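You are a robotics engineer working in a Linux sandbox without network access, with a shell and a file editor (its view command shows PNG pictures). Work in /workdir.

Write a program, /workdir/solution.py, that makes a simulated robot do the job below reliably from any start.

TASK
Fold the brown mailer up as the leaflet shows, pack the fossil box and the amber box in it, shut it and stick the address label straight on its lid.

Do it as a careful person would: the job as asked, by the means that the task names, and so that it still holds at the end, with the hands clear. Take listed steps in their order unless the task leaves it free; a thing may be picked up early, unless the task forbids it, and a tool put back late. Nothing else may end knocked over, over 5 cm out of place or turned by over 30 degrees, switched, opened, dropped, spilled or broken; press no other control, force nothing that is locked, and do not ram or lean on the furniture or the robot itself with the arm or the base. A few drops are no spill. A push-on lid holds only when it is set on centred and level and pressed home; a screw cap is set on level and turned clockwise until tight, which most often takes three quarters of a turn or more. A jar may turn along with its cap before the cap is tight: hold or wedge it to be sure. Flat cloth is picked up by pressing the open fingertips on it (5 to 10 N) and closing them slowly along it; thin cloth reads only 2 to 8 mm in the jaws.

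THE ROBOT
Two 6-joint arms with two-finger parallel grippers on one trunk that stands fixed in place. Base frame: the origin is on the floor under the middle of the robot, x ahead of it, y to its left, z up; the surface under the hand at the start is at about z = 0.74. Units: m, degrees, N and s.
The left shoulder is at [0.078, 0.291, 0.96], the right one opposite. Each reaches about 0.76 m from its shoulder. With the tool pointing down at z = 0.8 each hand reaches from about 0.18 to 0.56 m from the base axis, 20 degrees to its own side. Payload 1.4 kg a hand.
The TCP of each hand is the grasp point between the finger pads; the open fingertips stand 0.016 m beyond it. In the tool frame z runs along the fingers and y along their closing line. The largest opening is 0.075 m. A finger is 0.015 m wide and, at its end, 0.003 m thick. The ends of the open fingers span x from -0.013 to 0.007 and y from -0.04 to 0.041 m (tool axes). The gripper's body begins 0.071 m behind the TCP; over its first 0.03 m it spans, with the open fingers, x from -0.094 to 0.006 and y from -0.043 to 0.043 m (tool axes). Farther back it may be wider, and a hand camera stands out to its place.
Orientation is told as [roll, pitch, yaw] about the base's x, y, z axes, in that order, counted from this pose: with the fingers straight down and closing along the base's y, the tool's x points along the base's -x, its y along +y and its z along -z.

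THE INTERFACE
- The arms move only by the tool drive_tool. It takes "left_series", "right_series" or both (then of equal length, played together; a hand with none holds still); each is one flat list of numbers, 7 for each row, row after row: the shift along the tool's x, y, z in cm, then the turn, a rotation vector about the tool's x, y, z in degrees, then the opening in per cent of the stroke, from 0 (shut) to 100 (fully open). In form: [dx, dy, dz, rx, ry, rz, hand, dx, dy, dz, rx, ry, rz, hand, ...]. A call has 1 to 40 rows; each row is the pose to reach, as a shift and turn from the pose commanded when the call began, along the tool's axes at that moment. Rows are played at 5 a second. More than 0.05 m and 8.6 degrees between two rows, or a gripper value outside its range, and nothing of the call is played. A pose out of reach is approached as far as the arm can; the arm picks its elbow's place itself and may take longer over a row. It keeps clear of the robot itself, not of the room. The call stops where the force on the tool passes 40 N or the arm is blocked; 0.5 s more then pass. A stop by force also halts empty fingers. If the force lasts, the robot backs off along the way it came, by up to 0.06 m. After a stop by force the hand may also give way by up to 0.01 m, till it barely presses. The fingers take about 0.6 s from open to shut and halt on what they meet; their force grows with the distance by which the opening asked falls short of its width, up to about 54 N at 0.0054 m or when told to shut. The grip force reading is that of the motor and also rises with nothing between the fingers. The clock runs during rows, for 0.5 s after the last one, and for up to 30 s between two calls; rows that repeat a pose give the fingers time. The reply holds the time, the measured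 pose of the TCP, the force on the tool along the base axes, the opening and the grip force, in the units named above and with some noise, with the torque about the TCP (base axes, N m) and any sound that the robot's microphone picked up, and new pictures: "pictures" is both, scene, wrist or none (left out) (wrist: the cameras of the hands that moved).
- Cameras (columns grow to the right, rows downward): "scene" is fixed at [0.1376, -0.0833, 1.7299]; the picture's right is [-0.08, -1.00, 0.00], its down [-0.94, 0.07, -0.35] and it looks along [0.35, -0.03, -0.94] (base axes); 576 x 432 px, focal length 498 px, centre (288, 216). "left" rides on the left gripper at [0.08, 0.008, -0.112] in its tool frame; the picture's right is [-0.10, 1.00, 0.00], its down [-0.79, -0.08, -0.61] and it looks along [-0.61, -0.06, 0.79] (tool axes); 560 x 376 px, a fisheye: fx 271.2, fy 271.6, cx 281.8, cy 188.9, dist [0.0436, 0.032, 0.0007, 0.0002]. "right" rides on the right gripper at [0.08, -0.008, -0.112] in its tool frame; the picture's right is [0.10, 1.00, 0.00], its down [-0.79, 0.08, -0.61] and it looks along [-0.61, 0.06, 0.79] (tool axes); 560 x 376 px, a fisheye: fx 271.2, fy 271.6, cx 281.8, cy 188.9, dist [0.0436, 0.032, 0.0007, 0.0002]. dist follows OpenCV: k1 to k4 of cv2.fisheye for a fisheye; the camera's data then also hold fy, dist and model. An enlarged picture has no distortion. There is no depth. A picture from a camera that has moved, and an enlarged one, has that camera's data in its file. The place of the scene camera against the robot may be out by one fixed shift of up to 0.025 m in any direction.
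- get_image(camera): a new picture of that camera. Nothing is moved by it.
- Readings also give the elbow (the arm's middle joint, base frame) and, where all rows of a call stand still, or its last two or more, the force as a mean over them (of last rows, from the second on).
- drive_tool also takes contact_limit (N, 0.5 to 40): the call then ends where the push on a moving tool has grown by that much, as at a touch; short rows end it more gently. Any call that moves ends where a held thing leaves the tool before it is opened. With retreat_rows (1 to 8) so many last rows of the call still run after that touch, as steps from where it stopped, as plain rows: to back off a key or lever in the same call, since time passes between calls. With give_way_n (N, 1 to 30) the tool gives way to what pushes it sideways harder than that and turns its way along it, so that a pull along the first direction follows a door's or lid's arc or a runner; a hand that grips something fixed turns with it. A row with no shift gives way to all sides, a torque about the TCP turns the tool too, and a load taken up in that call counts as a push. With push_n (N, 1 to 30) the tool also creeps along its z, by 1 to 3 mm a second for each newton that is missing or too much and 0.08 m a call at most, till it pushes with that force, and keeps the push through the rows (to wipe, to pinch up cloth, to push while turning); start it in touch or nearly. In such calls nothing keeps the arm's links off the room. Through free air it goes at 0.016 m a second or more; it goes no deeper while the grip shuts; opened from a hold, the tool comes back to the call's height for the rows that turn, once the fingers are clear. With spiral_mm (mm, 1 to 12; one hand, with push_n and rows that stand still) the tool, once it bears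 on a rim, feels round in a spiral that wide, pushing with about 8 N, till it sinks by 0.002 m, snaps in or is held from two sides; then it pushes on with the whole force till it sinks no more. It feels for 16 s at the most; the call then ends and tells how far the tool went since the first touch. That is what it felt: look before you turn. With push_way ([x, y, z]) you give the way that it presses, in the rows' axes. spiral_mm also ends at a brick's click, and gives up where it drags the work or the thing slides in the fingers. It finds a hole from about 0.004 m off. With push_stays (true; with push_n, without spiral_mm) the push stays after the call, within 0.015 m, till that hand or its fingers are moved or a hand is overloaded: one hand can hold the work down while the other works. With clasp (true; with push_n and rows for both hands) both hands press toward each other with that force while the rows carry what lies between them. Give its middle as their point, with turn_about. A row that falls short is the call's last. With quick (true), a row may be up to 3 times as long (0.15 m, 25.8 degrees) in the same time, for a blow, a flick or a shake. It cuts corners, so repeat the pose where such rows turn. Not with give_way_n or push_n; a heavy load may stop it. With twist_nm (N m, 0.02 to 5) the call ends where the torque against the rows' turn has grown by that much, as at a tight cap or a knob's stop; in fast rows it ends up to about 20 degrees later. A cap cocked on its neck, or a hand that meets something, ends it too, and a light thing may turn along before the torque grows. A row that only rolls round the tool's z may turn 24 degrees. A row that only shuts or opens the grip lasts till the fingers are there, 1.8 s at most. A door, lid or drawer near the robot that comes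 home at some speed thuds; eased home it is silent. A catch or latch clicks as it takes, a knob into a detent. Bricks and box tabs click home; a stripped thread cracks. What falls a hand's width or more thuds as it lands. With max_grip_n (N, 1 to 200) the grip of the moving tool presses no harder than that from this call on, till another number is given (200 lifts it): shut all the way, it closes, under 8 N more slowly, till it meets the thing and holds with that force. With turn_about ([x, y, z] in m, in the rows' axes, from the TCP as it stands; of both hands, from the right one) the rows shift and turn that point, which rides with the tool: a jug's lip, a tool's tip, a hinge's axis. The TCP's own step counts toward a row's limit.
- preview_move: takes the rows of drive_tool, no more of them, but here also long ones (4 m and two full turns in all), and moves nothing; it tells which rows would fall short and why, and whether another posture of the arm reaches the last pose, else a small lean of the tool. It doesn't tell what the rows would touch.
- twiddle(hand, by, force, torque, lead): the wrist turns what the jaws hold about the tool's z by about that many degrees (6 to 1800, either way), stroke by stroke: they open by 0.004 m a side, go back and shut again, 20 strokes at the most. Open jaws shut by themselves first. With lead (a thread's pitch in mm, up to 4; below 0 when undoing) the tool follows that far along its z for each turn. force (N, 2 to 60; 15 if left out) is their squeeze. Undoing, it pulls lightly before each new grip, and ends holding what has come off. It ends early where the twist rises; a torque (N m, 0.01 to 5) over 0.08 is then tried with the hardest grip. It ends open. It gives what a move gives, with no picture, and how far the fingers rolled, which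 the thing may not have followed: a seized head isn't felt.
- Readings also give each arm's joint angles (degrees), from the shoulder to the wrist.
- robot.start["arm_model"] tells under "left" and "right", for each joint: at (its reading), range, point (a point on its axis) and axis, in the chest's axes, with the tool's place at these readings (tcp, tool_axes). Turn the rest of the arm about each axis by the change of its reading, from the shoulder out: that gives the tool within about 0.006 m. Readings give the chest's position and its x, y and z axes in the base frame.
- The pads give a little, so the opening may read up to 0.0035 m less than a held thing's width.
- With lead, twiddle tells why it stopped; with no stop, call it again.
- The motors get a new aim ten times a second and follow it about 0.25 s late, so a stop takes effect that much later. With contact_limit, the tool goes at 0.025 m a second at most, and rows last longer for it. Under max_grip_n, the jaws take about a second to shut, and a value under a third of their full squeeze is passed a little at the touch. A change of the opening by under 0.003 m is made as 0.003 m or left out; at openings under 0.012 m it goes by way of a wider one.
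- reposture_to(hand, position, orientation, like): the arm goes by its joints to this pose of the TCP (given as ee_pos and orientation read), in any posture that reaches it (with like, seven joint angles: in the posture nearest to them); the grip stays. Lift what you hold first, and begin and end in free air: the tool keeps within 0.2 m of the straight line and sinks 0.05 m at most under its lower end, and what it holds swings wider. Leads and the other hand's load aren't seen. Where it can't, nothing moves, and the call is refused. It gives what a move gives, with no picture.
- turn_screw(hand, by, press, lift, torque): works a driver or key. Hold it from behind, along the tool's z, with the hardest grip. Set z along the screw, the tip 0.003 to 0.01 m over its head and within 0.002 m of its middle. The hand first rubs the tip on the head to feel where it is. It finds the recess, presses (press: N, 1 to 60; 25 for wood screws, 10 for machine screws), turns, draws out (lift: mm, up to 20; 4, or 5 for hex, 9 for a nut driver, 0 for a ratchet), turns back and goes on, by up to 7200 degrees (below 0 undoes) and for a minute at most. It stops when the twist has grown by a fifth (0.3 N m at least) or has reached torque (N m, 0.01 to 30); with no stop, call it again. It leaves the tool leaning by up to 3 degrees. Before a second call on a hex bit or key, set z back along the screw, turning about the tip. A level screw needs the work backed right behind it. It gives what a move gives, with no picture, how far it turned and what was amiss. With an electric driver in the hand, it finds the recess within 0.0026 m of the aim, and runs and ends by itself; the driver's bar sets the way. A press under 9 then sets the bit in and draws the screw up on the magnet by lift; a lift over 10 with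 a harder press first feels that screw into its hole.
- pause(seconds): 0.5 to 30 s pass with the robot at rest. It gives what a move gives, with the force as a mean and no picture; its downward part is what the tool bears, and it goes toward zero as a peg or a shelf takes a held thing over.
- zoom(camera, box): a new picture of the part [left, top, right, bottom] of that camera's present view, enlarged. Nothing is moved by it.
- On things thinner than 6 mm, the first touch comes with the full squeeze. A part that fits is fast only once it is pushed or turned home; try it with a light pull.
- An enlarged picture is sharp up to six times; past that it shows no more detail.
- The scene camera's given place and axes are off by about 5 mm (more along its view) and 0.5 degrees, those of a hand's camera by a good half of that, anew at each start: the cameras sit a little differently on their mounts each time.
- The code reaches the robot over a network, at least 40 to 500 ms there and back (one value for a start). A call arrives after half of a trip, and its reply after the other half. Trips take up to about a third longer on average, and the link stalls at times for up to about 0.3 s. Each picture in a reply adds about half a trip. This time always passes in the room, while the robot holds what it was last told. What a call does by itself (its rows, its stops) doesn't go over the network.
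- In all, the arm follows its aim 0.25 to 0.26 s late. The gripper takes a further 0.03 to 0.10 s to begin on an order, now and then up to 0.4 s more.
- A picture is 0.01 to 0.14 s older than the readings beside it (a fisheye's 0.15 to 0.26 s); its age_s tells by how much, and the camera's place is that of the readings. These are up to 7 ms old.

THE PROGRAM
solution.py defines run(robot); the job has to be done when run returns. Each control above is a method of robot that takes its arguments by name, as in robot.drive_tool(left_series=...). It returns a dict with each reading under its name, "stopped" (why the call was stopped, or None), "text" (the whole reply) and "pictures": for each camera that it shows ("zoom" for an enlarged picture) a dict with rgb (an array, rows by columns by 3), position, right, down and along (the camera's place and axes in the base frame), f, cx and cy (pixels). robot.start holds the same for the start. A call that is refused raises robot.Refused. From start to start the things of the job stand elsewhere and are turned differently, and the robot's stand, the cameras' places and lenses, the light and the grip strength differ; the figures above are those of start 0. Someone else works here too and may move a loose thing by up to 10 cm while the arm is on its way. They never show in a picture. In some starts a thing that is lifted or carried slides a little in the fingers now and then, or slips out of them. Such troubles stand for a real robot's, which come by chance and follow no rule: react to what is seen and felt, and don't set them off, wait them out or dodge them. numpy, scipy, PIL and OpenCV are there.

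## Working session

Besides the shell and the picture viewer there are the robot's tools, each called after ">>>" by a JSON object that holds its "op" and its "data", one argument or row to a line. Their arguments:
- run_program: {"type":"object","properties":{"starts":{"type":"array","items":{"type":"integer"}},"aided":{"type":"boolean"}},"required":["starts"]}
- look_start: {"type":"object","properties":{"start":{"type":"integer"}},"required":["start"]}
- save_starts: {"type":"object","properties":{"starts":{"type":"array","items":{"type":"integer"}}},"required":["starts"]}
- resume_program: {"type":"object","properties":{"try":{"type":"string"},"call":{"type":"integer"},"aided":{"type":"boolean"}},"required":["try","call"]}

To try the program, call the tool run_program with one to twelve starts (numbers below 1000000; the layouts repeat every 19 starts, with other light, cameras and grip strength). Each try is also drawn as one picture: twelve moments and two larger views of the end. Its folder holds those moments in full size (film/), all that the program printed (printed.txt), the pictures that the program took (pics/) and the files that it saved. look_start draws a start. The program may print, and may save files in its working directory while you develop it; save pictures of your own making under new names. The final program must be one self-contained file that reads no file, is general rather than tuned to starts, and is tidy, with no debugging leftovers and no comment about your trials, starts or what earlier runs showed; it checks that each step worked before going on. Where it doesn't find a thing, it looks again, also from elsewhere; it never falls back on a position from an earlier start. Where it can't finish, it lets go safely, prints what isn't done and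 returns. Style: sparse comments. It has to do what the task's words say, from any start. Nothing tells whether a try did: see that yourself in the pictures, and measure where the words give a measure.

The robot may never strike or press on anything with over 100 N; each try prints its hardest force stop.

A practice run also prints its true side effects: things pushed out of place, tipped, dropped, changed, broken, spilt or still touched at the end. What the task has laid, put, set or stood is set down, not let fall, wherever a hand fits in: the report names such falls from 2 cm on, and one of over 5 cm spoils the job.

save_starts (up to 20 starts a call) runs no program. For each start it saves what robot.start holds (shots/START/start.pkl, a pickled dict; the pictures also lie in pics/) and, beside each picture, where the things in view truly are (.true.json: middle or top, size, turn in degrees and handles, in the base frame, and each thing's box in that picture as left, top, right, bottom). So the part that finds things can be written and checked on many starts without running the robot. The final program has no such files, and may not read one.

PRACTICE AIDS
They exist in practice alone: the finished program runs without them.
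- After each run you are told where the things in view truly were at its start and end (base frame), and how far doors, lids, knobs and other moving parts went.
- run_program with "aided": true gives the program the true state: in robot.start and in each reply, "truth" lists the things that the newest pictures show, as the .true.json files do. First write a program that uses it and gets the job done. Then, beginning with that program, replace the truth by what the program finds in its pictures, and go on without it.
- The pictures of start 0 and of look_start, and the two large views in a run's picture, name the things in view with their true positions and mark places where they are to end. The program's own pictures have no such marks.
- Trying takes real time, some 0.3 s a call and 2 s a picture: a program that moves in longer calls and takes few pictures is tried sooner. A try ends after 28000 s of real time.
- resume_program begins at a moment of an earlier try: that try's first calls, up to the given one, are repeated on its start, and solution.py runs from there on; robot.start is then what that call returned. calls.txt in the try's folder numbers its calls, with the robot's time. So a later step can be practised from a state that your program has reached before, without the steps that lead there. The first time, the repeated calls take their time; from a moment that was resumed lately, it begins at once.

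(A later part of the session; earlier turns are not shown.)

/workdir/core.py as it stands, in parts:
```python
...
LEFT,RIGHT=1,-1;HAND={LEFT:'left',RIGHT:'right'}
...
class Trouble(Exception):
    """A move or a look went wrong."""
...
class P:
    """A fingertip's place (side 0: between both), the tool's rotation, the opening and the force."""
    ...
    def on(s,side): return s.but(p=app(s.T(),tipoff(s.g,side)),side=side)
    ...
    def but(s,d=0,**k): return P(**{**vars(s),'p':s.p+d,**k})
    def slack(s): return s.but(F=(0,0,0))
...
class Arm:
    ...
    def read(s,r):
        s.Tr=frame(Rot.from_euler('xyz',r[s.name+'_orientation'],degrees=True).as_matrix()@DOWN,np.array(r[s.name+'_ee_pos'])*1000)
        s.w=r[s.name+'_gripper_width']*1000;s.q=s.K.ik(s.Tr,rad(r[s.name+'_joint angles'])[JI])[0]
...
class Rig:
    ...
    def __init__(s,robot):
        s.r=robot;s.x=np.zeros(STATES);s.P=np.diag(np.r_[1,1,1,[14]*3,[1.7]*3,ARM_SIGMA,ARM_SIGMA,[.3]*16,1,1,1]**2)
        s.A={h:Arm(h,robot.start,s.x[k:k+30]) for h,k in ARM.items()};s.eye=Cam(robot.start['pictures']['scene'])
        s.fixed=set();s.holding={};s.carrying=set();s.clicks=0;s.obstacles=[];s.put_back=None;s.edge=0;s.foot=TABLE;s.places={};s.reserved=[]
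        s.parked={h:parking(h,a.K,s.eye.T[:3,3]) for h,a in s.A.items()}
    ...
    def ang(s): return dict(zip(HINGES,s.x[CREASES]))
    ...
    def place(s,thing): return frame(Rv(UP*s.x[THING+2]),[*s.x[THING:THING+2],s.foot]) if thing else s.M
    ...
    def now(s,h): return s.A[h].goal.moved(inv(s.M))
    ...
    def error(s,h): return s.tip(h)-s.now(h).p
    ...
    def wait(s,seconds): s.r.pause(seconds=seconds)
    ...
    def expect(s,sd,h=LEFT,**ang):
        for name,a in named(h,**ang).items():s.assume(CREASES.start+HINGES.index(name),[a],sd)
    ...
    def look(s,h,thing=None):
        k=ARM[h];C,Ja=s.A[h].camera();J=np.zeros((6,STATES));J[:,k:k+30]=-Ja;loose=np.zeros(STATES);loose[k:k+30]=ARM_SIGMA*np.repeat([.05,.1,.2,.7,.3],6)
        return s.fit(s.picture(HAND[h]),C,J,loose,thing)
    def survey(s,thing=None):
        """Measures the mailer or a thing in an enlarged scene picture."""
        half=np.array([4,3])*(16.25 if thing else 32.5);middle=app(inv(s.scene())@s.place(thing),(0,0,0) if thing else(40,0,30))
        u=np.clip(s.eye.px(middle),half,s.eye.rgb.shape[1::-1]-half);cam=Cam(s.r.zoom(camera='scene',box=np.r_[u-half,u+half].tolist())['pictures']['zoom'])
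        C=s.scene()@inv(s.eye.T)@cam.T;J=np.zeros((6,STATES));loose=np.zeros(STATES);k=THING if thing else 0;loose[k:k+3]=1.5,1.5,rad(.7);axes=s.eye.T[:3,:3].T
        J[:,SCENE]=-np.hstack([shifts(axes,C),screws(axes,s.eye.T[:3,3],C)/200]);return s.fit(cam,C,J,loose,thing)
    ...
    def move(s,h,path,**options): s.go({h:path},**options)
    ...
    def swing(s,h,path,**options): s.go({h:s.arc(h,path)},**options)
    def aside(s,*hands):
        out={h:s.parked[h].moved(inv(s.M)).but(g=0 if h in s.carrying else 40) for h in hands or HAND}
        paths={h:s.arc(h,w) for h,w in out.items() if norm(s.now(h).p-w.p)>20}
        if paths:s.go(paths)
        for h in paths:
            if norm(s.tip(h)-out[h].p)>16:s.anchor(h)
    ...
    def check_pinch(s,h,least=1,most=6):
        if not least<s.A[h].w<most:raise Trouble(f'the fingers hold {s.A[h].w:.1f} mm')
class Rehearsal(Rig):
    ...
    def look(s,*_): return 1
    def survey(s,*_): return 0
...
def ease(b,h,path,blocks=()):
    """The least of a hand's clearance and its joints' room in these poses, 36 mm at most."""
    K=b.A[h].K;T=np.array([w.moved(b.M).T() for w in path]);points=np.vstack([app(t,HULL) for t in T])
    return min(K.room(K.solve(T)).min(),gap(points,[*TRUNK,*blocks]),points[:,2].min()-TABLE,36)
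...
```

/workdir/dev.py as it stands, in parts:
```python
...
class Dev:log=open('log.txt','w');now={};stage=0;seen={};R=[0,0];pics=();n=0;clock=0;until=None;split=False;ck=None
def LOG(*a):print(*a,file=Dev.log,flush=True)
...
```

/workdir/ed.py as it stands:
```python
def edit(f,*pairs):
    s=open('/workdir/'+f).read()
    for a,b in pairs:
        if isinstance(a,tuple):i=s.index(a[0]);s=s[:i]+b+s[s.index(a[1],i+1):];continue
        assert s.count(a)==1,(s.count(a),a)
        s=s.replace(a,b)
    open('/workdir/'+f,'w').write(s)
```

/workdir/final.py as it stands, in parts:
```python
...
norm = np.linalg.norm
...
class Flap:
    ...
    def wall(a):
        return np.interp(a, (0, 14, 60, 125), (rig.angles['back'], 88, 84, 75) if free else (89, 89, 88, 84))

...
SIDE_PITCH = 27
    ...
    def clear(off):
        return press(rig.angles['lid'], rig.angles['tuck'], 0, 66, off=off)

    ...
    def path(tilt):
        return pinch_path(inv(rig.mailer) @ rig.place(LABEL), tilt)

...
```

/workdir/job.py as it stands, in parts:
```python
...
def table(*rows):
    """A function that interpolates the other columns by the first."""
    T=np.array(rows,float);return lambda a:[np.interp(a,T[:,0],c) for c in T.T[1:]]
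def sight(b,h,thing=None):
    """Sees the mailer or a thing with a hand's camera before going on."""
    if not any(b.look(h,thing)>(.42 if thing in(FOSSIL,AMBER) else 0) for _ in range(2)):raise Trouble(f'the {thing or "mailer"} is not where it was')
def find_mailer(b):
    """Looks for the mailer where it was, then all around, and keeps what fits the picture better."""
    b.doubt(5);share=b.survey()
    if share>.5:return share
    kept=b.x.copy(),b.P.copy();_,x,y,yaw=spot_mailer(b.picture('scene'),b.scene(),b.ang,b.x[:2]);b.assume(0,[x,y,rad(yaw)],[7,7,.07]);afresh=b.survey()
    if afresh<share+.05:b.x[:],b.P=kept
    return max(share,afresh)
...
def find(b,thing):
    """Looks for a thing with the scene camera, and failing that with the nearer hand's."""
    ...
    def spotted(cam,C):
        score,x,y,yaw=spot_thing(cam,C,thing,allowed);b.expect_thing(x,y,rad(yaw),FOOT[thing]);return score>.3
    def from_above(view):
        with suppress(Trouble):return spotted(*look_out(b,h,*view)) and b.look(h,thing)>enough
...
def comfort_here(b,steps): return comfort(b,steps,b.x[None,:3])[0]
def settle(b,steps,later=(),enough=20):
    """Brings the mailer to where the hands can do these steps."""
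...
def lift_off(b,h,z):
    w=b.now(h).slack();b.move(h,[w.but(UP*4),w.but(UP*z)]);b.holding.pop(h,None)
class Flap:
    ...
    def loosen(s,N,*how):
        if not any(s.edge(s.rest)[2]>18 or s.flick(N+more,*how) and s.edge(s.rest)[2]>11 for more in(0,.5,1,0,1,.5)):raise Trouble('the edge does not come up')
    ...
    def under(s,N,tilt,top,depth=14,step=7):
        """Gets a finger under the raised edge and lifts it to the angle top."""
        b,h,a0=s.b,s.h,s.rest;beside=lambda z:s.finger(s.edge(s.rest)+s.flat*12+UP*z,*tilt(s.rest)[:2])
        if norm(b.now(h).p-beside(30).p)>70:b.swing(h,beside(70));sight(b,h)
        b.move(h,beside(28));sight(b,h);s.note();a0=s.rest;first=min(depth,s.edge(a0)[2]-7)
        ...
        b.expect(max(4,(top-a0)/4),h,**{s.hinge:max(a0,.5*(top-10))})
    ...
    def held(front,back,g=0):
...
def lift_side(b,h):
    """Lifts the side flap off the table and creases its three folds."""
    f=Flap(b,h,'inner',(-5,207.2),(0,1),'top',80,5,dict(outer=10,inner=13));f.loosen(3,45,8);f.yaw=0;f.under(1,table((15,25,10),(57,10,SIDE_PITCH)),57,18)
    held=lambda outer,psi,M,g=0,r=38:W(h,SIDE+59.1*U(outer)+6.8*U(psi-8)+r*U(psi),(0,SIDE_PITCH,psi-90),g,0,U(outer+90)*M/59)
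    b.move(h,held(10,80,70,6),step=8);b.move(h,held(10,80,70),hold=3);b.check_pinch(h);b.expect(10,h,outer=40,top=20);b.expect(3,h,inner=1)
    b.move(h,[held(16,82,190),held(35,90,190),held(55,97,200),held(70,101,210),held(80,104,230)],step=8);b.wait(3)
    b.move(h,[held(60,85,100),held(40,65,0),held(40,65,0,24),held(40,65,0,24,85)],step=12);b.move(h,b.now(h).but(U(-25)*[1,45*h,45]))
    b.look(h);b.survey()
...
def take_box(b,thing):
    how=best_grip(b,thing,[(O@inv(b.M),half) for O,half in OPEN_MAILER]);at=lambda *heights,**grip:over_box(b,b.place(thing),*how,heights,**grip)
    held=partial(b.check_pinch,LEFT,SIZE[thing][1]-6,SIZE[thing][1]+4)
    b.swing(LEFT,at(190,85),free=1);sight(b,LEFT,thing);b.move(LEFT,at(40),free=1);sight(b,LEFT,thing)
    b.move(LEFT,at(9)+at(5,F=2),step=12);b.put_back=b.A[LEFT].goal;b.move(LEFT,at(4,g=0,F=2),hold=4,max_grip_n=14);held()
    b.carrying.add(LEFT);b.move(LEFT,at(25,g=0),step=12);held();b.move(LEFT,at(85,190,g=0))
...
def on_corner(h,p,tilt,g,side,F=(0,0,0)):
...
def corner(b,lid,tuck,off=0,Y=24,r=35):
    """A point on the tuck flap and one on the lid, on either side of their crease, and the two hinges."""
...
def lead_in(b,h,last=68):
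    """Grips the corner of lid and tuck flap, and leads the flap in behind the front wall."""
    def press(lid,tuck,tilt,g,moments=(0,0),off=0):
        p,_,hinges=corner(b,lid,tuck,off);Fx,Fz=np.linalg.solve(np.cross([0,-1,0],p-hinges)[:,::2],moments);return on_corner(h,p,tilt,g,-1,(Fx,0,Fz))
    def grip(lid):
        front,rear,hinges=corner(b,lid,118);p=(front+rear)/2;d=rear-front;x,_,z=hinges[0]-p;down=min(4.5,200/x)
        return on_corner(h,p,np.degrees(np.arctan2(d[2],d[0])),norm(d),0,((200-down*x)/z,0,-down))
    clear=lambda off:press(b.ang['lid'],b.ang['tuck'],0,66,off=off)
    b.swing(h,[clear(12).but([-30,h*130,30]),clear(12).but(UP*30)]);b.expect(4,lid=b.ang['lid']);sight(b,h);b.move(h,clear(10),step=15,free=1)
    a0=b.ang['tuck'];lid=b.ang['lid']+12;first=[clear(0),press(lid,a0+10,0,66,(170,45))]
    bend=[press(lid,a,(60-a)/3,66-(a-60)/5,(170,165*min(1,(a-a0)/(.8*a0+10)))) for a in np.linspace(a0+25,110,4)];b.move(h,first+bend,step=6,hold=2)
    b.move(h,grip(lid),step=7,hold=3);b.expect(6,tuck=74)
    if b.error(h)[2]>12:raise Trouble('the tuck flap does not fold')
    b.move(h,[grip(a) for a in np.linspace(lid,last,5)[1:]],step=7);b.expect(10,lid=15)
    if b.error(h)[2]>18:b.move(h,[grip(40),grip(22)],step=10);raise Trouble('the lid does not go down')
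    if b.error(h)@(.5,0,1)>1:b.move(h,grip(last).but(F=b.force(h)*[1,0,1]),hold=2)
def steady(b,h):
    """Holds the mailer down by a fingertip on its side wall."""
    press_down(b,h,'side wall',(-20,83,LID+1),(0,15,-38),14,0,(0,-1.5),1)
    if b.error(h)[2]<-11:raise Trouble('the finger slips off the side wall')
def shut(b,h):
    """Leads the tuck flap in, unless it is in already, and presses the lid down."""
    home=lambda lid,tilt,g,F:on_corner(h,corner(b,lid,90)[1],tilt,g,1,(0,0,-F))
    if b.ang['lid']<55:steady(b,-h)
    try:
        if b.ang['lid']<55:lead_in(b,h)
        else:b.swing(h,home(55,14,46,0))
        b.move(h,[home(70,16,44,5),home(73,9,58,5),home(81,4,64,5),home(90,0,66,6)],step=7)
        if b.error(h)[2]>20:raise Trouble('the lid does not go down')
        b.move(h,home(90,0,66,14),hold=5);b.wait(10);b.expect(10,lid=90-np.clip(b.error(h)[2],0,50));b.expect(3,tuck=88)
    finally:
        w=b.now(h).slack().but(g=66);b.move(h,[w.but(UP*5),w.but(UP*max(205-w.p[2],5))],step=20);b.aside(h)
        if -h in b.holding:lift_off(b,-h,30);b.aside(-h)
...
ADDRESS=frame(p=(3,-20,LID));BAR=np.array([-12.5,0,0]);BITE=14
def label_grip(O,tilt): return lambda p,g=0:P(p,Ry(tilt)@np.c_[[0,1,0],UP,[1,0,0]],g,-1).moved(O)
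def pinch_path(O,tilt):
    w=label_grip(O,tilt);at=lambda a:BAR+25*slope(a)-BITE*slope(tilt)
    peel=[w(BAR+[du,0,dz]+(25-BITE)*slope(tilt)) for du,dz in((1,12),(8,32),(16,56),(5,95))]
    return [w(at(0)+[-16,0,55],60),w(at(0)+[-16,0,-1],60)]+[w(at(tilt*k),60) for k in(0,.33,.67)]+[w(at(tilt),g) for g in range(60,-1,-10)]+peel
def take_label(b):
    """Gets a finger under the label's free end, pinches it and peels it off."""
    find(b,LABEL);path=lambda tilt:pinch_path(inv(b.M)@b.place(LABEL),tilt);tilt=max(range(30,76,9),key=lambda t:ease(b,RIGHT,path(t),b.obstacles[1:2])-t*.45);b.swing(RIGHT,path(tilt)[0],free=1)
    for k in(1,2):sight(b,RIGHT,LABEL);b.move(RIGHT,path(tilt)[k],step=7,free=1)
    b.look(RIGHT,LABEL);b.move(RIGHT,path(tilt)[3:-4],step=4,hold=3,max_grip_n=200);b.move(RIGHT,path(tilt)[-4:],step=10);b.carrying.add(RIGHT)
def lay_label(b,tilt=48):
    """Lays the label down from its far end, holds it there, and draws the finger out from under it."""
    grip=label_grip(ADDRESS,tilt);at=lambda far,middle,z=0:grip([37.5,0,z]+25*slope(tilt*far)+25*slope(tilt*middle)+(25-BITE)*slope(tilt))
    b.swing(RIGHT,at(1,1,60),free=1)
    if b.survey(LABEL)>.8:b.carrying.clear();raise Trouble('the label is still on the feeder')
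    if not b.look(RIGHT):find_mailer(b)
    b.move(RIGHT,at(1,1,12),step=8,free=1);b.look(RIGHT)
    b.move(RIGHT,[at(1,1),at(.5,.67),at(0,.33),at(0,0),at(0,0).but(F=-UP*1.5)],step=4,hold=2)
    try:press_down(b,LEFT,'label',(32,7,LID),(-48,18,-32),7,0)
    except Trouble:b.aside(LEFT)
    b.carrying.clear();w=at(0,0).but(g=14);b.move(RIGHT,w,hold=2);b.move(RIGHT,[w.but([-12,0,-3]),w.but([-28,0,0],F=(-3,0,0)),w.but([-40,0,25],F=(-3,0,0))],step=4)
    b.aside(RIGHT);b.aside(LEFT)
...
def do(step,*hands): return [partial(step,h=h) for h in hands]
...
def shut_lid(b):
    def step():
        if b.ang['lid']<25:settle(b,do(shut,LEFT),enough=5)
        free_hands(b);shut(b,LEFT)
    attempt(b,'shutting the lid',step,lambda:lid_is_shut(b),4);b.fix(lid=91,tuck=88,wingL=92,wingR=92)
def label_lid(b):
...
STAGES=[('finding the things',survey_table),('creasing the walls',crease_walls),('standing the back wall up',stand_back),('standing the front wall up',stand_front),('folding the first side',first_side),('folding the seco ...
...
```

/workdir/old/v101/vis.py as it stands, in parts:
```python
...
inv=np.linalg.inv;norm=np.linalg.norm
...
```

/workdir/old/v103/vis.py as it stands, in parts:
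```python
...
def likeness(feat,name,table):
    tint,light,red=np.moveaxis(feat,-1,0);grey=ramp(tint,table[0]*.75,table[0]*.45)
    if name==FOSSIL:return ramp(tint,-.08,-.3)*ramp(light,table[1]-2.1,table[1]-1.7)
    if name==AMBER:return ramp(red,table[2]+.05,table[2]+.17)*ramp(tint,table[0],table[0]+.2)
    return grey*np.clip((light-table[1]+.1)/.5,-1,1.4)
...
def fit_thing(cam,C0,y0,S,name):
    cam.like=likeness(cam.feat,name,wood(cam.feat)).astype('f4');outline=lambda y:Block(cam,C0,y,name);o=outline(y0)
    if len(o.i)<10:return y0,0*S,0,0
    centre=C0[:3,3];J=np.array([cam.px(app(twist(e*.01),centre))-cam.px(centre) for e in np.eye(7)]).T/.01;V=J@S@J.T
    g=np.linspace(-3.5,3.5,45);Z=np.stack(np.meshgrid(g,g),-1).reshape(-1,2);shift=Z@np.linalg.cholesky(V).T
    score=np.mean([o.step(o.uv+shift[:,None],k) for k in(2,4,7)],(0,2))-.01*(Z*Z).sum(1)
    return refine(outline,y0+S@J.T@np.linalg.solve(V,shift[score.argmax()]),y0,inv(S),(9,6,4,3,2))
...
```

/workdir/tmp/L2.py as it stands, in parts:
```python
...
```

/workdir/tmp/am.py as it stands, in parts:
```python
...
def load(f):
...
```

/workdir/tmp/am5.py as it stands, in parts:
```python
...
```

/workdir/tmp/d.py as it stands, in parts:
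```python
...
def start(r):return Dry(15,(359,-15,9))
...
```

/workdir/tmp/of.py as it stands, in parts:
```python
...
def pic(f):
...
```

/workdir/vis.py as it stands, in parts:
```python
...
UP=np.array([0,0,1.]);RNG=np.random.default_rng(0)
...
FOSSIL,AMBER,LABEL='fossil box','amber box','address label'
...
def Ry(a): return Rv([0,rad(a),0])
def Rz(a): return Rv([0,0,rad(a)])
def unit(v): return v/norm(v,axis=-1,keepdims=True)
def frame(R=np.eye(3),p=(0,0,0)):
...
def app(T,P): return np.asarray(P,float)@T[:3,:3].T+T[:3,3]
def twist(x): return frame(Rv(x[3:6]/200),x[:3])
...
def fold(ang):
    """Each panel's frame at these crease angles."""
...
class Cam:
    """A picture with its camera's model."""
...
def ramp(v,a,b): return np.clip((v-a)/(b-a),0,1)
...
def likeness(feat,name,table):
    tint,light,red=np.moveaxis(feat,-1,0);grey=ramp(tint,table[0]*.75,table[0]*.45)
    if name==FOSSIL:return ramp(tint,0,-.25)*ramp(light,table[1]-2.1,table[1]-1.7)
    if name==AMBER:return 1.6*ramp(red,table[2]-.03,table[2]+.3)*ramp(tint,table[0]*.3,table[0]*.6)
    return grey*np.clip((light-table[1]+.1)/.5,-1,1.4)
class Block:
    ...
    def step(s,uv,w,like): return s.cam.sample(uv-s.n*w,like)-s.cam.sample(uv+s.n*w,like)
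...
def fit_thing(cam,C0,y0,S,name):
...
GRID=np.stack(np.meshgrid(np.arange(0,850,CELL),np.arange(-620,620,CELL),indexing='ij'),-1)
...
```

View /workdir/tmp/a.png

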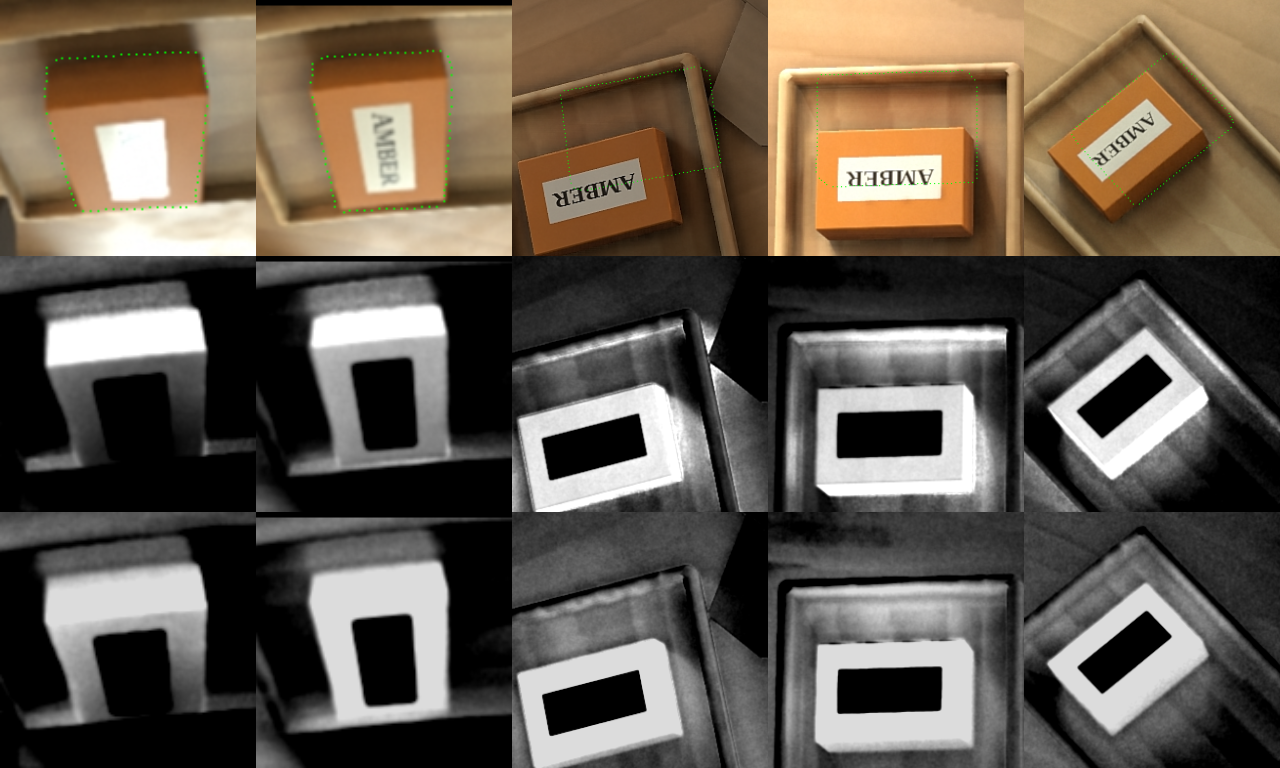

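```bash
cd /workdir; cp old/v103/vis.py vis.py; python3 - <<'E'
from ed import edit
edit('vis.py',
("ramp(tint,-.08,-.3)*","ramp(tint,0,-.25)*"),
("ramp(red,table[2]+.05,table[2]+.17)*ramp(tint,table[0],table[0]+.2)","2*ramp((red-table[2]+.05)*np.exp(.8*(light-table[1])),0,.3)*ramp(tint,table[0]*.3,table[0]*.6)"),
("    score=np.mean([o.step(o.uv+shift[:,None],k) for k in(2,4,7)],(0,2))","    score=np.mean([o.step(o.uv+shift[:,None],1+k*np.ptp(o.uv,axis=0).min()) for k in(.015,.04,.08)],(0,2))"))
E
python3 tmp/am5.py
```

```text
094_start200/fit_395 amber box w 0.35 0.48 3.3
094_start210/fit_016 amber box s 0.44 0.79 22.9
094_start210/fit_396 amber box w 0.27 0.55 3.4
094_start210/fit_400 amber box s 0.36 0.42 21.8
094_start210/fit_403 amber box w 0.31 0.62 4.4
094_start211/fit_016 fossil box w 0.62 0.62 6.5
094_start211/fit_021 amber box w 0.62 0.93 3.2
094_start211/fit_380 amber box w 0.23 0.41 7.6
094_start211/fit_386 amber box w 0.83 0.67 3.8
094_start22/fit_014 fossil box s 0.39 0.71 5.3
094_start22/fit_343 amber box w 0.22 0.52 3.3
094_start22/fit_347 amber box s 0.14 0.31 18.0
094_start221/fit_399 amber box w 0.22 0.49 3.0
094_start226/fit_445 amber box w 0.29 0.48 3.5
094_start227/fit_372 amber box w 0.21 0.51 7.0
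094_start227/fit_378 amber box w 0.47 0.65 17.1
094_start230/fit_016 fossil box w 0.66 0.64 6.0
094_start230/fit_362 fossil box w 0.67 0.64 5.8
094_start230/fit_385 amber box w 0.67 0.74 3.0
094_start230/fit_402 amber box w 0.25 0.43 3.7
094_start230/fit_408 amber box w 0.73 0.7 8.1
101_start240/fit_398 amber box w 0.34 0.51 3.4
101_start245/fit_380 amber box w 0.36 0.48 3.4
101_start249/fit_016 amber box s 0.55 0.9 3.6
101_start249/fit_377 amber box s 0.59 0.87 12.5
101_start249/fit_379 amber box w 0.66 1.0 3.8
101_start253/fit_384 amber box w 0.31 0.51 3.2
101_start257/fit_356 amber box w 0.37 0.52 3.2
103_start1034/pics/412_left amber box w 0.46 0.61 11.5
103_start1034/pics/414_left amber box w 0.28 0.48 0.4
103_start1034/pics/415_left amber box w 0.26 0.48 0.5
103_start1034/pics/423_left amber box w 0.48 0.83 11.3
103_start1034/pics/425_left amber box w 0.28 0.49 0.7
103_start1034/pics/436_left amber box w 0.33 0.53 0.7
103_start1034/pics/447_left amber box w 0.27 0.51 0.4
103_start1034/pics/459_left amber box w 0.27 0.49 0.3
('fossil box', True) 85 [0.51 0.57 0.92 1.   0.5  0.57 0.92 1.   0.01 0.02 0.03 0.11]
('amber box', True) 102 [0.25 0.35 0.7  0.91 0.48 0.54 0.95 1.   0.18 0.51 0.99 3.45]
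('fossil box', False) 42 [0.65 0.86 0.97 1.   0.68 0.93 0.97 0.99 0.01 0.02 0.03 0.07]
('amber box', False) 47 [0.38 0.72 0.76 0.91 0.6  0.97 0.99 1.   0.19 0.35 0.51 2.77]
```

```bash
cd /workdir; cat > tmp/am7.py <<'E'
exec(open('tmp/of.py').read().split("if __name__")[0])
O={};exec(open('old/v103/vis.py').read(),O)
R=[]
for f in sorted(glob.glob('runs/101_*/fit_*.pkl')+glob.glob('runs/094_*/fit_*.pkl')):
    raw,C0,y0,S,y,name=pickle.load(open(f,'rb'))
    if name!=LABEL:continue
    out=[]
    for G in(O,globals()):
        y,H,hits,share=G['fit_thing'](G['Cam'](raw),C0,y0,S,name);out.append((share,(twist(y)@C0)[:3,3]))
    d=norm(np.cross(out[0][1]-out[1][1],unit(out[0][1])));R.append(d)
    if abs(out[0][0]-out[1][0])>.08 or d>1.5:print(f[5:-4],round(out[0][0],2),round(out[1][0],2),round(d,1))
print(len(R),'label fits')
allowed=(abs(GRID-(460,215))<(260,325)).all(-1);rows=[]
for f in sorted(glob.glob('shots/*/pics/000_scene.true.json'))[:60]:
    T={x['name']:x for x in json.load(open(f))['things']};c=pic(f[:-10]);row=[]
    if AMBER not in T or FOSSIL not in T:continue
    for name in(AMBER,FOSSIL):
      t=np.array(T[name]['centre'][:2])*1000
      for G in(O,globals()):
        r=G['spot_thing'](c,c.T,name,allowed);row+=[r[0],norm(r[1:3]-t),G['spot_thing'](c,c.T,name,allowed&(norm(GRID-t,axis=-1)>65))[0]]
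    rows.append(row)
    if max(row[1::3])>25:print(f.split('/')[1],np.round(row,2).tolist())
np.set_printoptions(precision=2);print(len(rows));print(np.percentile(rows,[0,10,50,90,100],axis=0))
E
python3 tmp/am7.py
```

```text
120 label fits
0 [0.1, 335.09, 0.1, 0.27, 353.0, 0.27, 0.33, 8.06, 0.04, 0.34, 13.6, 0.14]
10 [0.15, 346.38, 0.15, 0.42, 108.58, 0.42, 0.02, 53.24, 0.02, 0.05, 11.31, 0.03]
14 [0.28, 38.83, 0.16, 0.39, 42.06, 0.3, 0.0, 990.6, 0.0, 0.01, 320.91, 0.01]
17 [0.27, 436.36, 0.27, 0.38, 294.11, 0.38, 0.31, 17.89, 0.21, 0.31, 17.89, 0.2]
200 [0.27, 11.05, 0.16, 0.45, 44.18, 0.31, 0.81, 10.63, 0.13, 0.8, 10.63, 0.17]
201 [0.61, 7.21, 0.16, 0.98, 7.21, 0.27, 0.01, 55.15, 0.01, 0.02, 292.84, 0.02]
203 [0.6, 10.82, 0.19, 1.02, 6.71, 0.27, 0.31, 11.66, 0.24, 0.38, 81.3, 0.38]
204 [0.75, 22.56, 0.19, 1.13, 22.56, 0.32, 0.13, 54.71, 0.12, 0.16, 37.01, 0.16]
205 [0.25, 311.81, 0.25, 0.33, 186.76, 0.33, 0.0, 184.78, 0.0, 0.0, 288.29, 0.0]
207 [0.32, 30.08, 0.22, 0.51, 30.08, 0.28, 0.41, 11.18, 0.16, 0.45, 11.18, 0.23]
211 [0.34, 7.07, 0.14, 0.4, 45.22, 0.28, 0.36, 6.08, 0.06, 0.39, 6.08, 0.06]
213 [0.25, 395.69, 0.25, 0.32, 484.66, 0.32, 0.64, 2.24, 0.11, 0.67, 2.24, 0.16]
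215 [0.15, 300.51, 0.15, 0.34, 342.71, 0.34, 0.82, 14.76, 0.32, 0.8, 14.76, 0.47]
216 [0.17, 339.56, 0.17, 0.46, 262.79, 0.46, 0.41, 11.4, 0.11, 0.41, 11.4, 0.2]
217 [0.31, 337.15, 0.31, 0.38, 144.22, 0.38, 0.04, 23.02, 0.04, 0.18, 222.71, 0.18]
219 [0.68, 19.72, 0.18, 0.96, 22.36, 0.3, 0.04, 161.05, 0.04, 0.19, 204.07, 0.19]
220 [0.07, 145.04, 0.07, 0.27, 122.44, 0.27, 0.15, 61.4, 0.14, 0.32, 143.74, 0.32]
222 [0.31, 458.57, 0.31, 0.38, 589.14, 0.38, 0.0, 1070.27, 0.0, 0.0, 1070.27, 0.0]
224 [0.71, 17.12, 0.23, 1.0, 17.12, 0.3, 0.2, 30.08, 0.19, 0.21, 29.12, 0.2]
225 [0.44, 29.15, 0.26, 0.47, 25.24, 0.35, 0.12, 317.8, 0.12, 0.23, 310.04, 0.23]
226 [0.24, 319.45, 0.24, 0.59, 194.1, 0.59, 0.55, 13.04, 0.21, 0.57, 13.04, 0.22]
230 [0.47, 4.47, 0.23, 0.76, 4.47, 0.38, 0.06, 107.17, 0.06, 0.18, 128.7, 0.18]
232 [0.13, 24.19, 0.12, 0.31, 338.84, 0.31, 0.84, 16.49, 0.15, 0.85, 16.49, 0.27]
233 [0.19, 16.49, 0.19, 0.32, 189.91, 0.32, 0.34, 9.43, 0.2, 0.36, 9.43, 0.21]
235 [0.22, 460.54, 0.22, 0.32, 286.85, 0.32, 0.56, 7.21, 0.11, 0.62, 7.21, 0.13]
236 [0.48, 21.38, 0.32, 0.6, 18.44, 0.46, 0.0, 89.02, 0.0, 0.01, 424.86, 0.01]
239 [0.19, 306.45, 0.19, 0.33, 410.28, 0.33, 0.42, 7.28, 0.01, 0.44, 7.28, 0.06]
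4 [0.25, 324.47, 0.25, 0.4, 521.98, 0.4, 0.87, 7.28, 0.06, 0.89, 7.28, 0.06]
5 [0.34, 59.06, 0.2, 0.46, 57.7, 0.3, 0.0, 146.87, 0.0, 0.09, 41.59, 0.06]
59
[[   0.07    3.16    0.07    0.27    4.      0.19    0.      2.24    0.      0.      2.24    0.  ]
 [   0.19    5.95    0.11    0.32    5.66    0.25    0.02    6.08    0.      0.08    6.08    0.04]
 [   0.61   15.      0.18    0.92   17.12    0.3     0.49   13.15    0.12    0.53   13.15    0.16]
 [   0.77  337.63    0.26    1.06  339.61    0.39    0.88  115.11    0.21    0.9   235.83    0.27]
 [   0.85  460.54    0.32    1.23  589.14    0.59    0.92 1070.27    0.32    0.92 1070.27    0.47]]
```

```bash
cd /workdir; cat > tmp/am8.py <<'E'
exec(open('tmp/am5.py').read().split("for f,(raw")[0])
base=likeness;np.set_printoptions(precision=2)
A=[(f,d) for f,d in D if d[5]==AMBER]
# pictures in which the amber box is absent from the place asked about: the fossil box's first scene fit, moved on by 110 mm
absent=[(f,d) for f,d in D if d[5]==AMBER and d[0].get('model')!='fisheye'][::2]
def mk(off,top,amp):
    def L(feat,name,table):
        tint,light,red=np.moveaxis(feat,-1,0)
        return amp*ramp((red-table[2]+off)*np.exp(.8*(light-table[1])),0,top)*ramp(tint,table[0]*.3,table[0]*.6)
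    return L
for par in((.05,.3,2),(.03,.25,1.7),(.015,.22,1.5),(0,.2,1.5)):
    likeness=mk(*par);sh=np.array([fit_thing(Cam(d[0]),d[1],d[2],d[3],AMBER)[3] for f,d in A]);gl=np.array(['1034' in f for f,d in A])
    fp=[fit_thing(Cam(d[0]),d[1]@frame(p=v),d[2],d[3]*.3,AMBER)[3] for f,d in absent for v in((75,0,0),(-75,0,0),(0,60,0),(0,-60,0))]
    print(par,'all',np.percentile(sh[~gl],[0,5,25,50]),'glare',sh[gl],'false',np.percentile(fp,[50,90,97,100]))
fp=[O['fit_thing'](O['Cam'](d[0]),d[1]@frame(p=v),d[2],d[3]*.3,AMBER)[3] for f,d in absent for v in((75,0,0),(-75,0,0),(0,60,0),(0,-60,0))];print('old false',np.percentile(fp,[50,90,97,100]))
E
python3 tmp/am8.py
```

```text
(0.05, 0.3, 2) all [0.3  0.48 0.74 0.99] glare [0.61 0.48 0.48 0.83 0.49 0.53 0.51 0.49] false [0.76 1.   1.   1.  ]
(0.03, 0.25, 1.7) all [0.3  0.48 0.74 0.98] glare [0.5  0.44 0.44 0.78 0.45 0.44 0.48 0.47] false [0.77 0.99 1.   1.  ]
(0.015, 0.22, 1.5) all [0.18 0.47 0.77 0.97] glare [0.52 0.4  0.41 0.76 0.48 0.42 0.48 0.42] false [0.75 0.98 1.   1.  ]
(0, 0.2, 1.5) all [0.18 0.46 0.77 0.96] glare [0.49 0.4  0.42 0.66 0.47 0.42 0.44 0.41] false [0.75 0.98 1.   1.  ]
old false [0.54 0.88 0.91 0.96]
```

```bash
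cd /workdir; sed -i 's/d\[3\]\*.3,AMBER/np.diag([5,5,5,1,1,8,.5])**2,AMBER/g; s/(75,0,0),(-75,0,0),(0,60,0),(0,-60,0)/(85,0,0),(-85,0,0),(0,68,0),(0,-68,0)/g' tmp/am8.py; python3 tmp/am8.py | sed 's/all.*false/false/'
```

```text
(0.05, 0.3, 2) false [0.1  0.21 0.25 0.29]
(0.03, 0.25, 1.7) false [0.09 0.2  0.24 0.32]
(0.015, 0.22, 1.5) false [0.09 0.18 0.23 0.31]
(0, 0.2, 1.5) false [0.09 0.19 0.25 0.31]
old false [0.1  0.2  0.29 0.34]
```

```bash
cd /workdir; python3 - <<'E'
from ed import edit
edit('vis.py',("ramp(tint,0,-.25)*","ramp(tint,-.04,-.27)*"))
edit('core.py',("s.places={};s.reserved=[]","s.places={};s.reserved=[];s.skew=0"))
edit('job.py',
("return score>.3\n","return score>(.42 if thing==AMBER else .3)\n"),
(("def sight(b,h,thing=None):","def find_mailer"),'''def sight(b,h,thing=None):
    """Sees the mailer or a thing with a hand's camera before going on."""
    if not any(b.look(h,thing) for _ in range(2)):raise Trouble(f'the {thing or "mailer"} is not where it was')
'''),
("    b.swing(LEFT,at(190,85),free=1);sight(b,LEFT,thing);b.move(LEFT,at(40),free=1);sight(b,LEFT,thing)\n",
"""    def seen_from(z): b.move(LEFT,at(z),free=1);return b.look(LEFT,thing)>.42
    b.swing(LEFT,at(190,85),free=1);b.look(LEFT,thing)
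    if not any(map(seen_from,(40,85,130))):raise Trouble(f'the {thing} is not where it was')
    if b.now(LEFT).p[2]>60:b.move(LEFT,at(40))
"""),
("f.loosen(3,45,8);f.yaw=0;f.under(1,table((15,25,10),(57,10,SIDE_PITCH)),57,18)\n","f.loosen(3,45,8);f.yaw=0\n"),
("    b.move(h,held(10,80,70,6),step=8);b.move(h,held(10,80,70),hold=3);b.check_pinch(h);b.expect(10,h,outer=40,top=20)",
"""    try:f.under(1,table((15,25,10),(57,10,SIDE_PITCH)),57,18);b.move(h,held(10,80,70,6),step=8);b.move(h,held(10,80,70),hold=3);b.check_pinch(h)
    except Trouble:
        '# From above, a flat flap looks much like a slightly raised one.'
        b.expect(5,h,top=0);raise
    b.expect(10,h,outer=40,top=20)"""),
(("    clear=lambda off:press(","    b.move(h,grip(lid),step=7"),'''    ahead,moment,tilt=table((15,12,170,0),(48,4,40,30))(b.ang['lid']);clear=lambda off:press(b.ang['lid'],b.ang['tuck'],tilt,66,off=off)
    b.swing(h,[clear(12).but([-30,h*130,30]),clear(12).but(UP*30)]);b.expect(4,lid=b.ang['lid']);sight(b,h);b.move(h,clear(10),step=15,free=1)
    a0=b.ang['tuck'];lid=min(b.ang['lid']+ahead,53);first=[clear(0),press(lid,a0+10,tilt,66,(moment,45))]
    bend=[press(lid,a,tilt+(60-a)/3,66-(a-60)/5,(moment,165*min(1,(a-a0)/(.8*a0+10)))) for a in np.linspace(a0+25,110,4)];b.move(h,first+bend,step=6,hold=2)
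'''),
("b.expect(10,lid=15)\n    if b.error(h)[2]>18","b.expect(10,lid=max(lid-5,15))\n    if b.error(h)[2]>18"),
("def steady(b,h):",'''def reopen(b,h):
    """Lifts a half shut lid by the edge of its tuck flap, which lies outside the front wall."""
    def at(lid,off=0,F=0):
        edge,_,hinges=corner(b,lid,b.ang['tuck'],r=52.4);x,_,z=edge-hinges[0]
        return on_corner(h,edge+[7-off,0,-10],35,75,-1,unit(np.array([z+30,0,-x]))*F)
    lid=b.ang['lid'];b.swing(h,at(lid,16).but([-10,0,60]));sight(b,h);lid=b.ang['lid'];b.move(h,at(lid,16),step=10,free=1);b.expect(10,lid=45)
    b.move(h,[at(lid,0,.5)]+[at(a,0,2) for a in np.linspace(lid-10,10,5)],step=8);b.wait(10)
    b.move(h,[at(25,0,1),at(42),at(42,20),at(42,20).but([-10,0,50])],step=10);b.expect(6,tuck=66);b.look(h);b.aside(h);b.survey()
def steady(b,h):'''),
(("    if b.ang['lid']<55:steady(b,-h)","        b.move(h,[home(70"),'''    if b.ang['lid']<55 or b.ang['tuck']<84:steady(b,-h)
    try:
        if b.ang['lid']>50 and b.ang['tuck']<84:reopen(b,h)
        if b.ang['lid']<55:lead_in(b,h)
        else:b.swing(h,home(55,14,46,0))
'''),
("        if b.ang['lid']<25:settle(b,do(shut,LEFT),enough=5)\n","        if b.ang['lid']<25:settle(b,do(shut,LEFT),enough=5)\n        else:b.expect(12,tuck=90 if b.ang['lid']>64 else 74);b.survey()\n"),
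("def label_grip(O,tilt): return lambda p,g=0:P(p,Ry(tilt)@np.c_","def label_grip(O,tilt,skew): return lambda p,g=0:P(p,Ry(tilt)@Rz(skew)@np.c_"),
("def pinch_path(O,tilt):\n    w=label_grip(O,tilt)","def pinch_path(O,tilt,skew):\n    w=label_grip(O,tilt,skew)"),
(("    find(b,LABEL);path=lambda tilt","def lay_label"),'''    find(b,LABEL);path=lambda:pinch_path(inv(b.M)@b.place(LABEL),tilt,b.skew)
    worth=lambda how:ease(b,RIGHT,pinch_path(inv(b.M)@b.place(LABEL),*how),b.obstacles[1:2])-how[0]*.45-how[1]*.5
    tilt,b.skew=max(product(range(30,76,9),(0,10,20,30)),key=worth);b.swing(RIGHT,path()[0],free=1)
    for k in(1,2):sight(b,RIGHT,LABEL);b.move(RIGHT,path()[k],step=7,free=1)
    b.look(RIGHT,LABEL);b.move(RIGHT,path()[3:-4],step=4,hold=3,max_grip_n=200);b.move(RIGHT,path()[-4:],step=10);b.carrying.add(RIGHT)
'''),
("grip=label_grip(ADDRESS,tilt);","grip=label_grip(ADDRESS,tilt,b.skew);"),
)
E
cat > tmp/x104.py <<'E'
def plain(b):
    m=Dev.first;return min(norm(m-p) for p in((336,-3),(329,-50),(313,94),(395,-11)))<8
_shut,_take,_survey=shut,take_label,STAGES[0][1]
def first(b):
    t=b.r.start['truth'];t=t['things'] if isinstance(t,dict) else t;Dev.first=np.array([x for x in t if x['name']=='brown mailer'][0]['centre'][:2])*1000;Dev.spoil=not plain(b);LOG('* SPOIL',Dev.spoil);_survey(b)
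STAGES[0]=STAGES[0][0],first
def shut(b,h):
    if isinstance(b,Rehearsal) or not Dev.spoil:return _shut(b,h)
    Dev.spoil=False;steady(b,-h);lead_in(b,h,36);w=b.now(h).slack().but(g=66);b.move(h,[w,w.but(UP*70)],step=8)
    home=lambda lid,F,off=0:on_corner(h,app(fold({**b.ang,'lid':lid})['lid'],[190,24,-off]),(lid-90)/3,0,0,-F*fold({**b.ang,'lid':lid})['lid'][:3,2]*-1)
    b.move(h,[home(10,0,25).but(UP*80),home(10,0,20)],step=15);b.move(h,[home(a,2.5) for a in(20,35,50,65,80)]+[home(88,8)],step=7);b.wait(10)
    w=b.now(h).slack();b.move(h,[w.but(UP*5),w.but(UP*130)],step=20);b.aside(h);lift_off(b,-h,30);b.aside(-h);b.expect(10,lid=85);b.expect(3,tuck=88)
_ease=ease
def take_label(b):
    global ease
    if not plain(b):ease=lambda b,h,path,blocks=():_ease(b,h,path,blocks)-60*(abs(abs((inv(b.place(LABEL))@b.M)[1,:3]@path[0].R[:,2])-.342)>.02)
    try:_take(b)
    finally:ease=_ease;LOG('* SKEW',b.skew)
E
cat mk.py | head -30; cat > tmp/t9.py <<'E'
exec(open('tmp/L2.py').read())
import os
for run in('101_start240','101_start251','101_start249','101_start246'):
    ns=sorted(int(os.path.basename(f)[3:-4]) for f in glob.glob(f'runs/{run}/at_*.pkl'))
    for n in ns[::-1]:
        b=load(run,n)
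        if b.ang['tuck']>25 and b.ang['lid']<25:break
    b.skew=0;b.holding={};o=[comfort_here(b,do(shut,LEFT))]
    for lid in(45,62,75):
        b.expect(1,lid=lid,tuck=74);o+=[comfort_here(b,do(reopen if lid>50 else lead_in,LEFT))]
    print(run,n,b.x[:3]*[1,1,57.3],np.round(o))
E
python3 tmp/t9.py
```

```text
# mk.py [-p regex] [-s] [-x extra.py] [-n stopcall] 'code' | 'RUN:call:code' ...
import sys,base64,pickle,re
a=sys.argv[1:];pics=[];split=0;extra='';stop=9999;jobs=[]
while a:
    x=a.pop(0)
    if x=='-p':pics.append(a.pop(0))
    elif x=='-s':split=1
    elif x=='-n':stop=int(a.pop(0))
    elif x=='-x':extra=open(a.pop(0)).read()
    elif re.match(r'\d+_\w+:\d+:',x):
        d,n,code=x.split(':',2);d=d.replace('_','_start') if re.fullmatch(r'\d+_\d+',d) else d;raw=open(f'runs/{d}/at_{n}.pkl','rb').read()
        jobs.append((pickle.loads(raw)['at'][0],base64.b64encode(raw).decode(),code));print(d,n)
    else:jobs.append((0,None,x))
open('solution.py','w').write(''.join(open(f).read() for f in('vis.py','core.py','job.py','dev.py'))+extra+f'\nDev.pics={pics};Dev.split={split};Dev.stop={stop};Dev.jobs={jobs}\n')
compile(open('solution.py').read(),'s','exec')
101_start240 455 [401.2  14.3  28.8] [36. 36. 35. 35.]
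101_start251 461 [400.6  18.3  29.2] [36. 36. 34. 34.]
101_start249 472 [408.1  73.4  33. ] [36. 36. 36. 36.]
101_start246 424 [402.   34.   29.6] [36. 36. 35. 35.]
```

```bash
cd /workdir
python3 mk.py -p '^(lead_in|shut|reopen)' -x tmp/x104.py 'rest(b)'; cat sum.sh lg.sh
```

```text
# sum.sh N [regex]: short summary of the last N runs
for d in $(ls -d runs/* | tail -${1:-1}); do echo "== $d"; grep -E "^\*|TEXT|REFUSED|FAILED${2:+|$2}" $d/log.txt | grep -Ev "click, click|STAGE|(moving|finding) the mailer ok|holding the front wall ok${V:+|$V}" | sed -E 's/the commanded pose is now the measured one//;s/\(the readings are from after the stop\)//;s/  +/ /g;s/\. / /g;s/\.\]/]/g' | cut -c1-${W:-170}; done
# lg.sh RUN FROM TO
awk -v a=$2 -v b=$3 '{n=($1=="L"||$1=="*")?$2:$1} n+0==n{k=n} k>=a&&k<=b' runs/$1/log.txt | cut -c1-${4:-170} | sed 's/  */ /g;s/\. / /g;s/\.\]/]/g'
```

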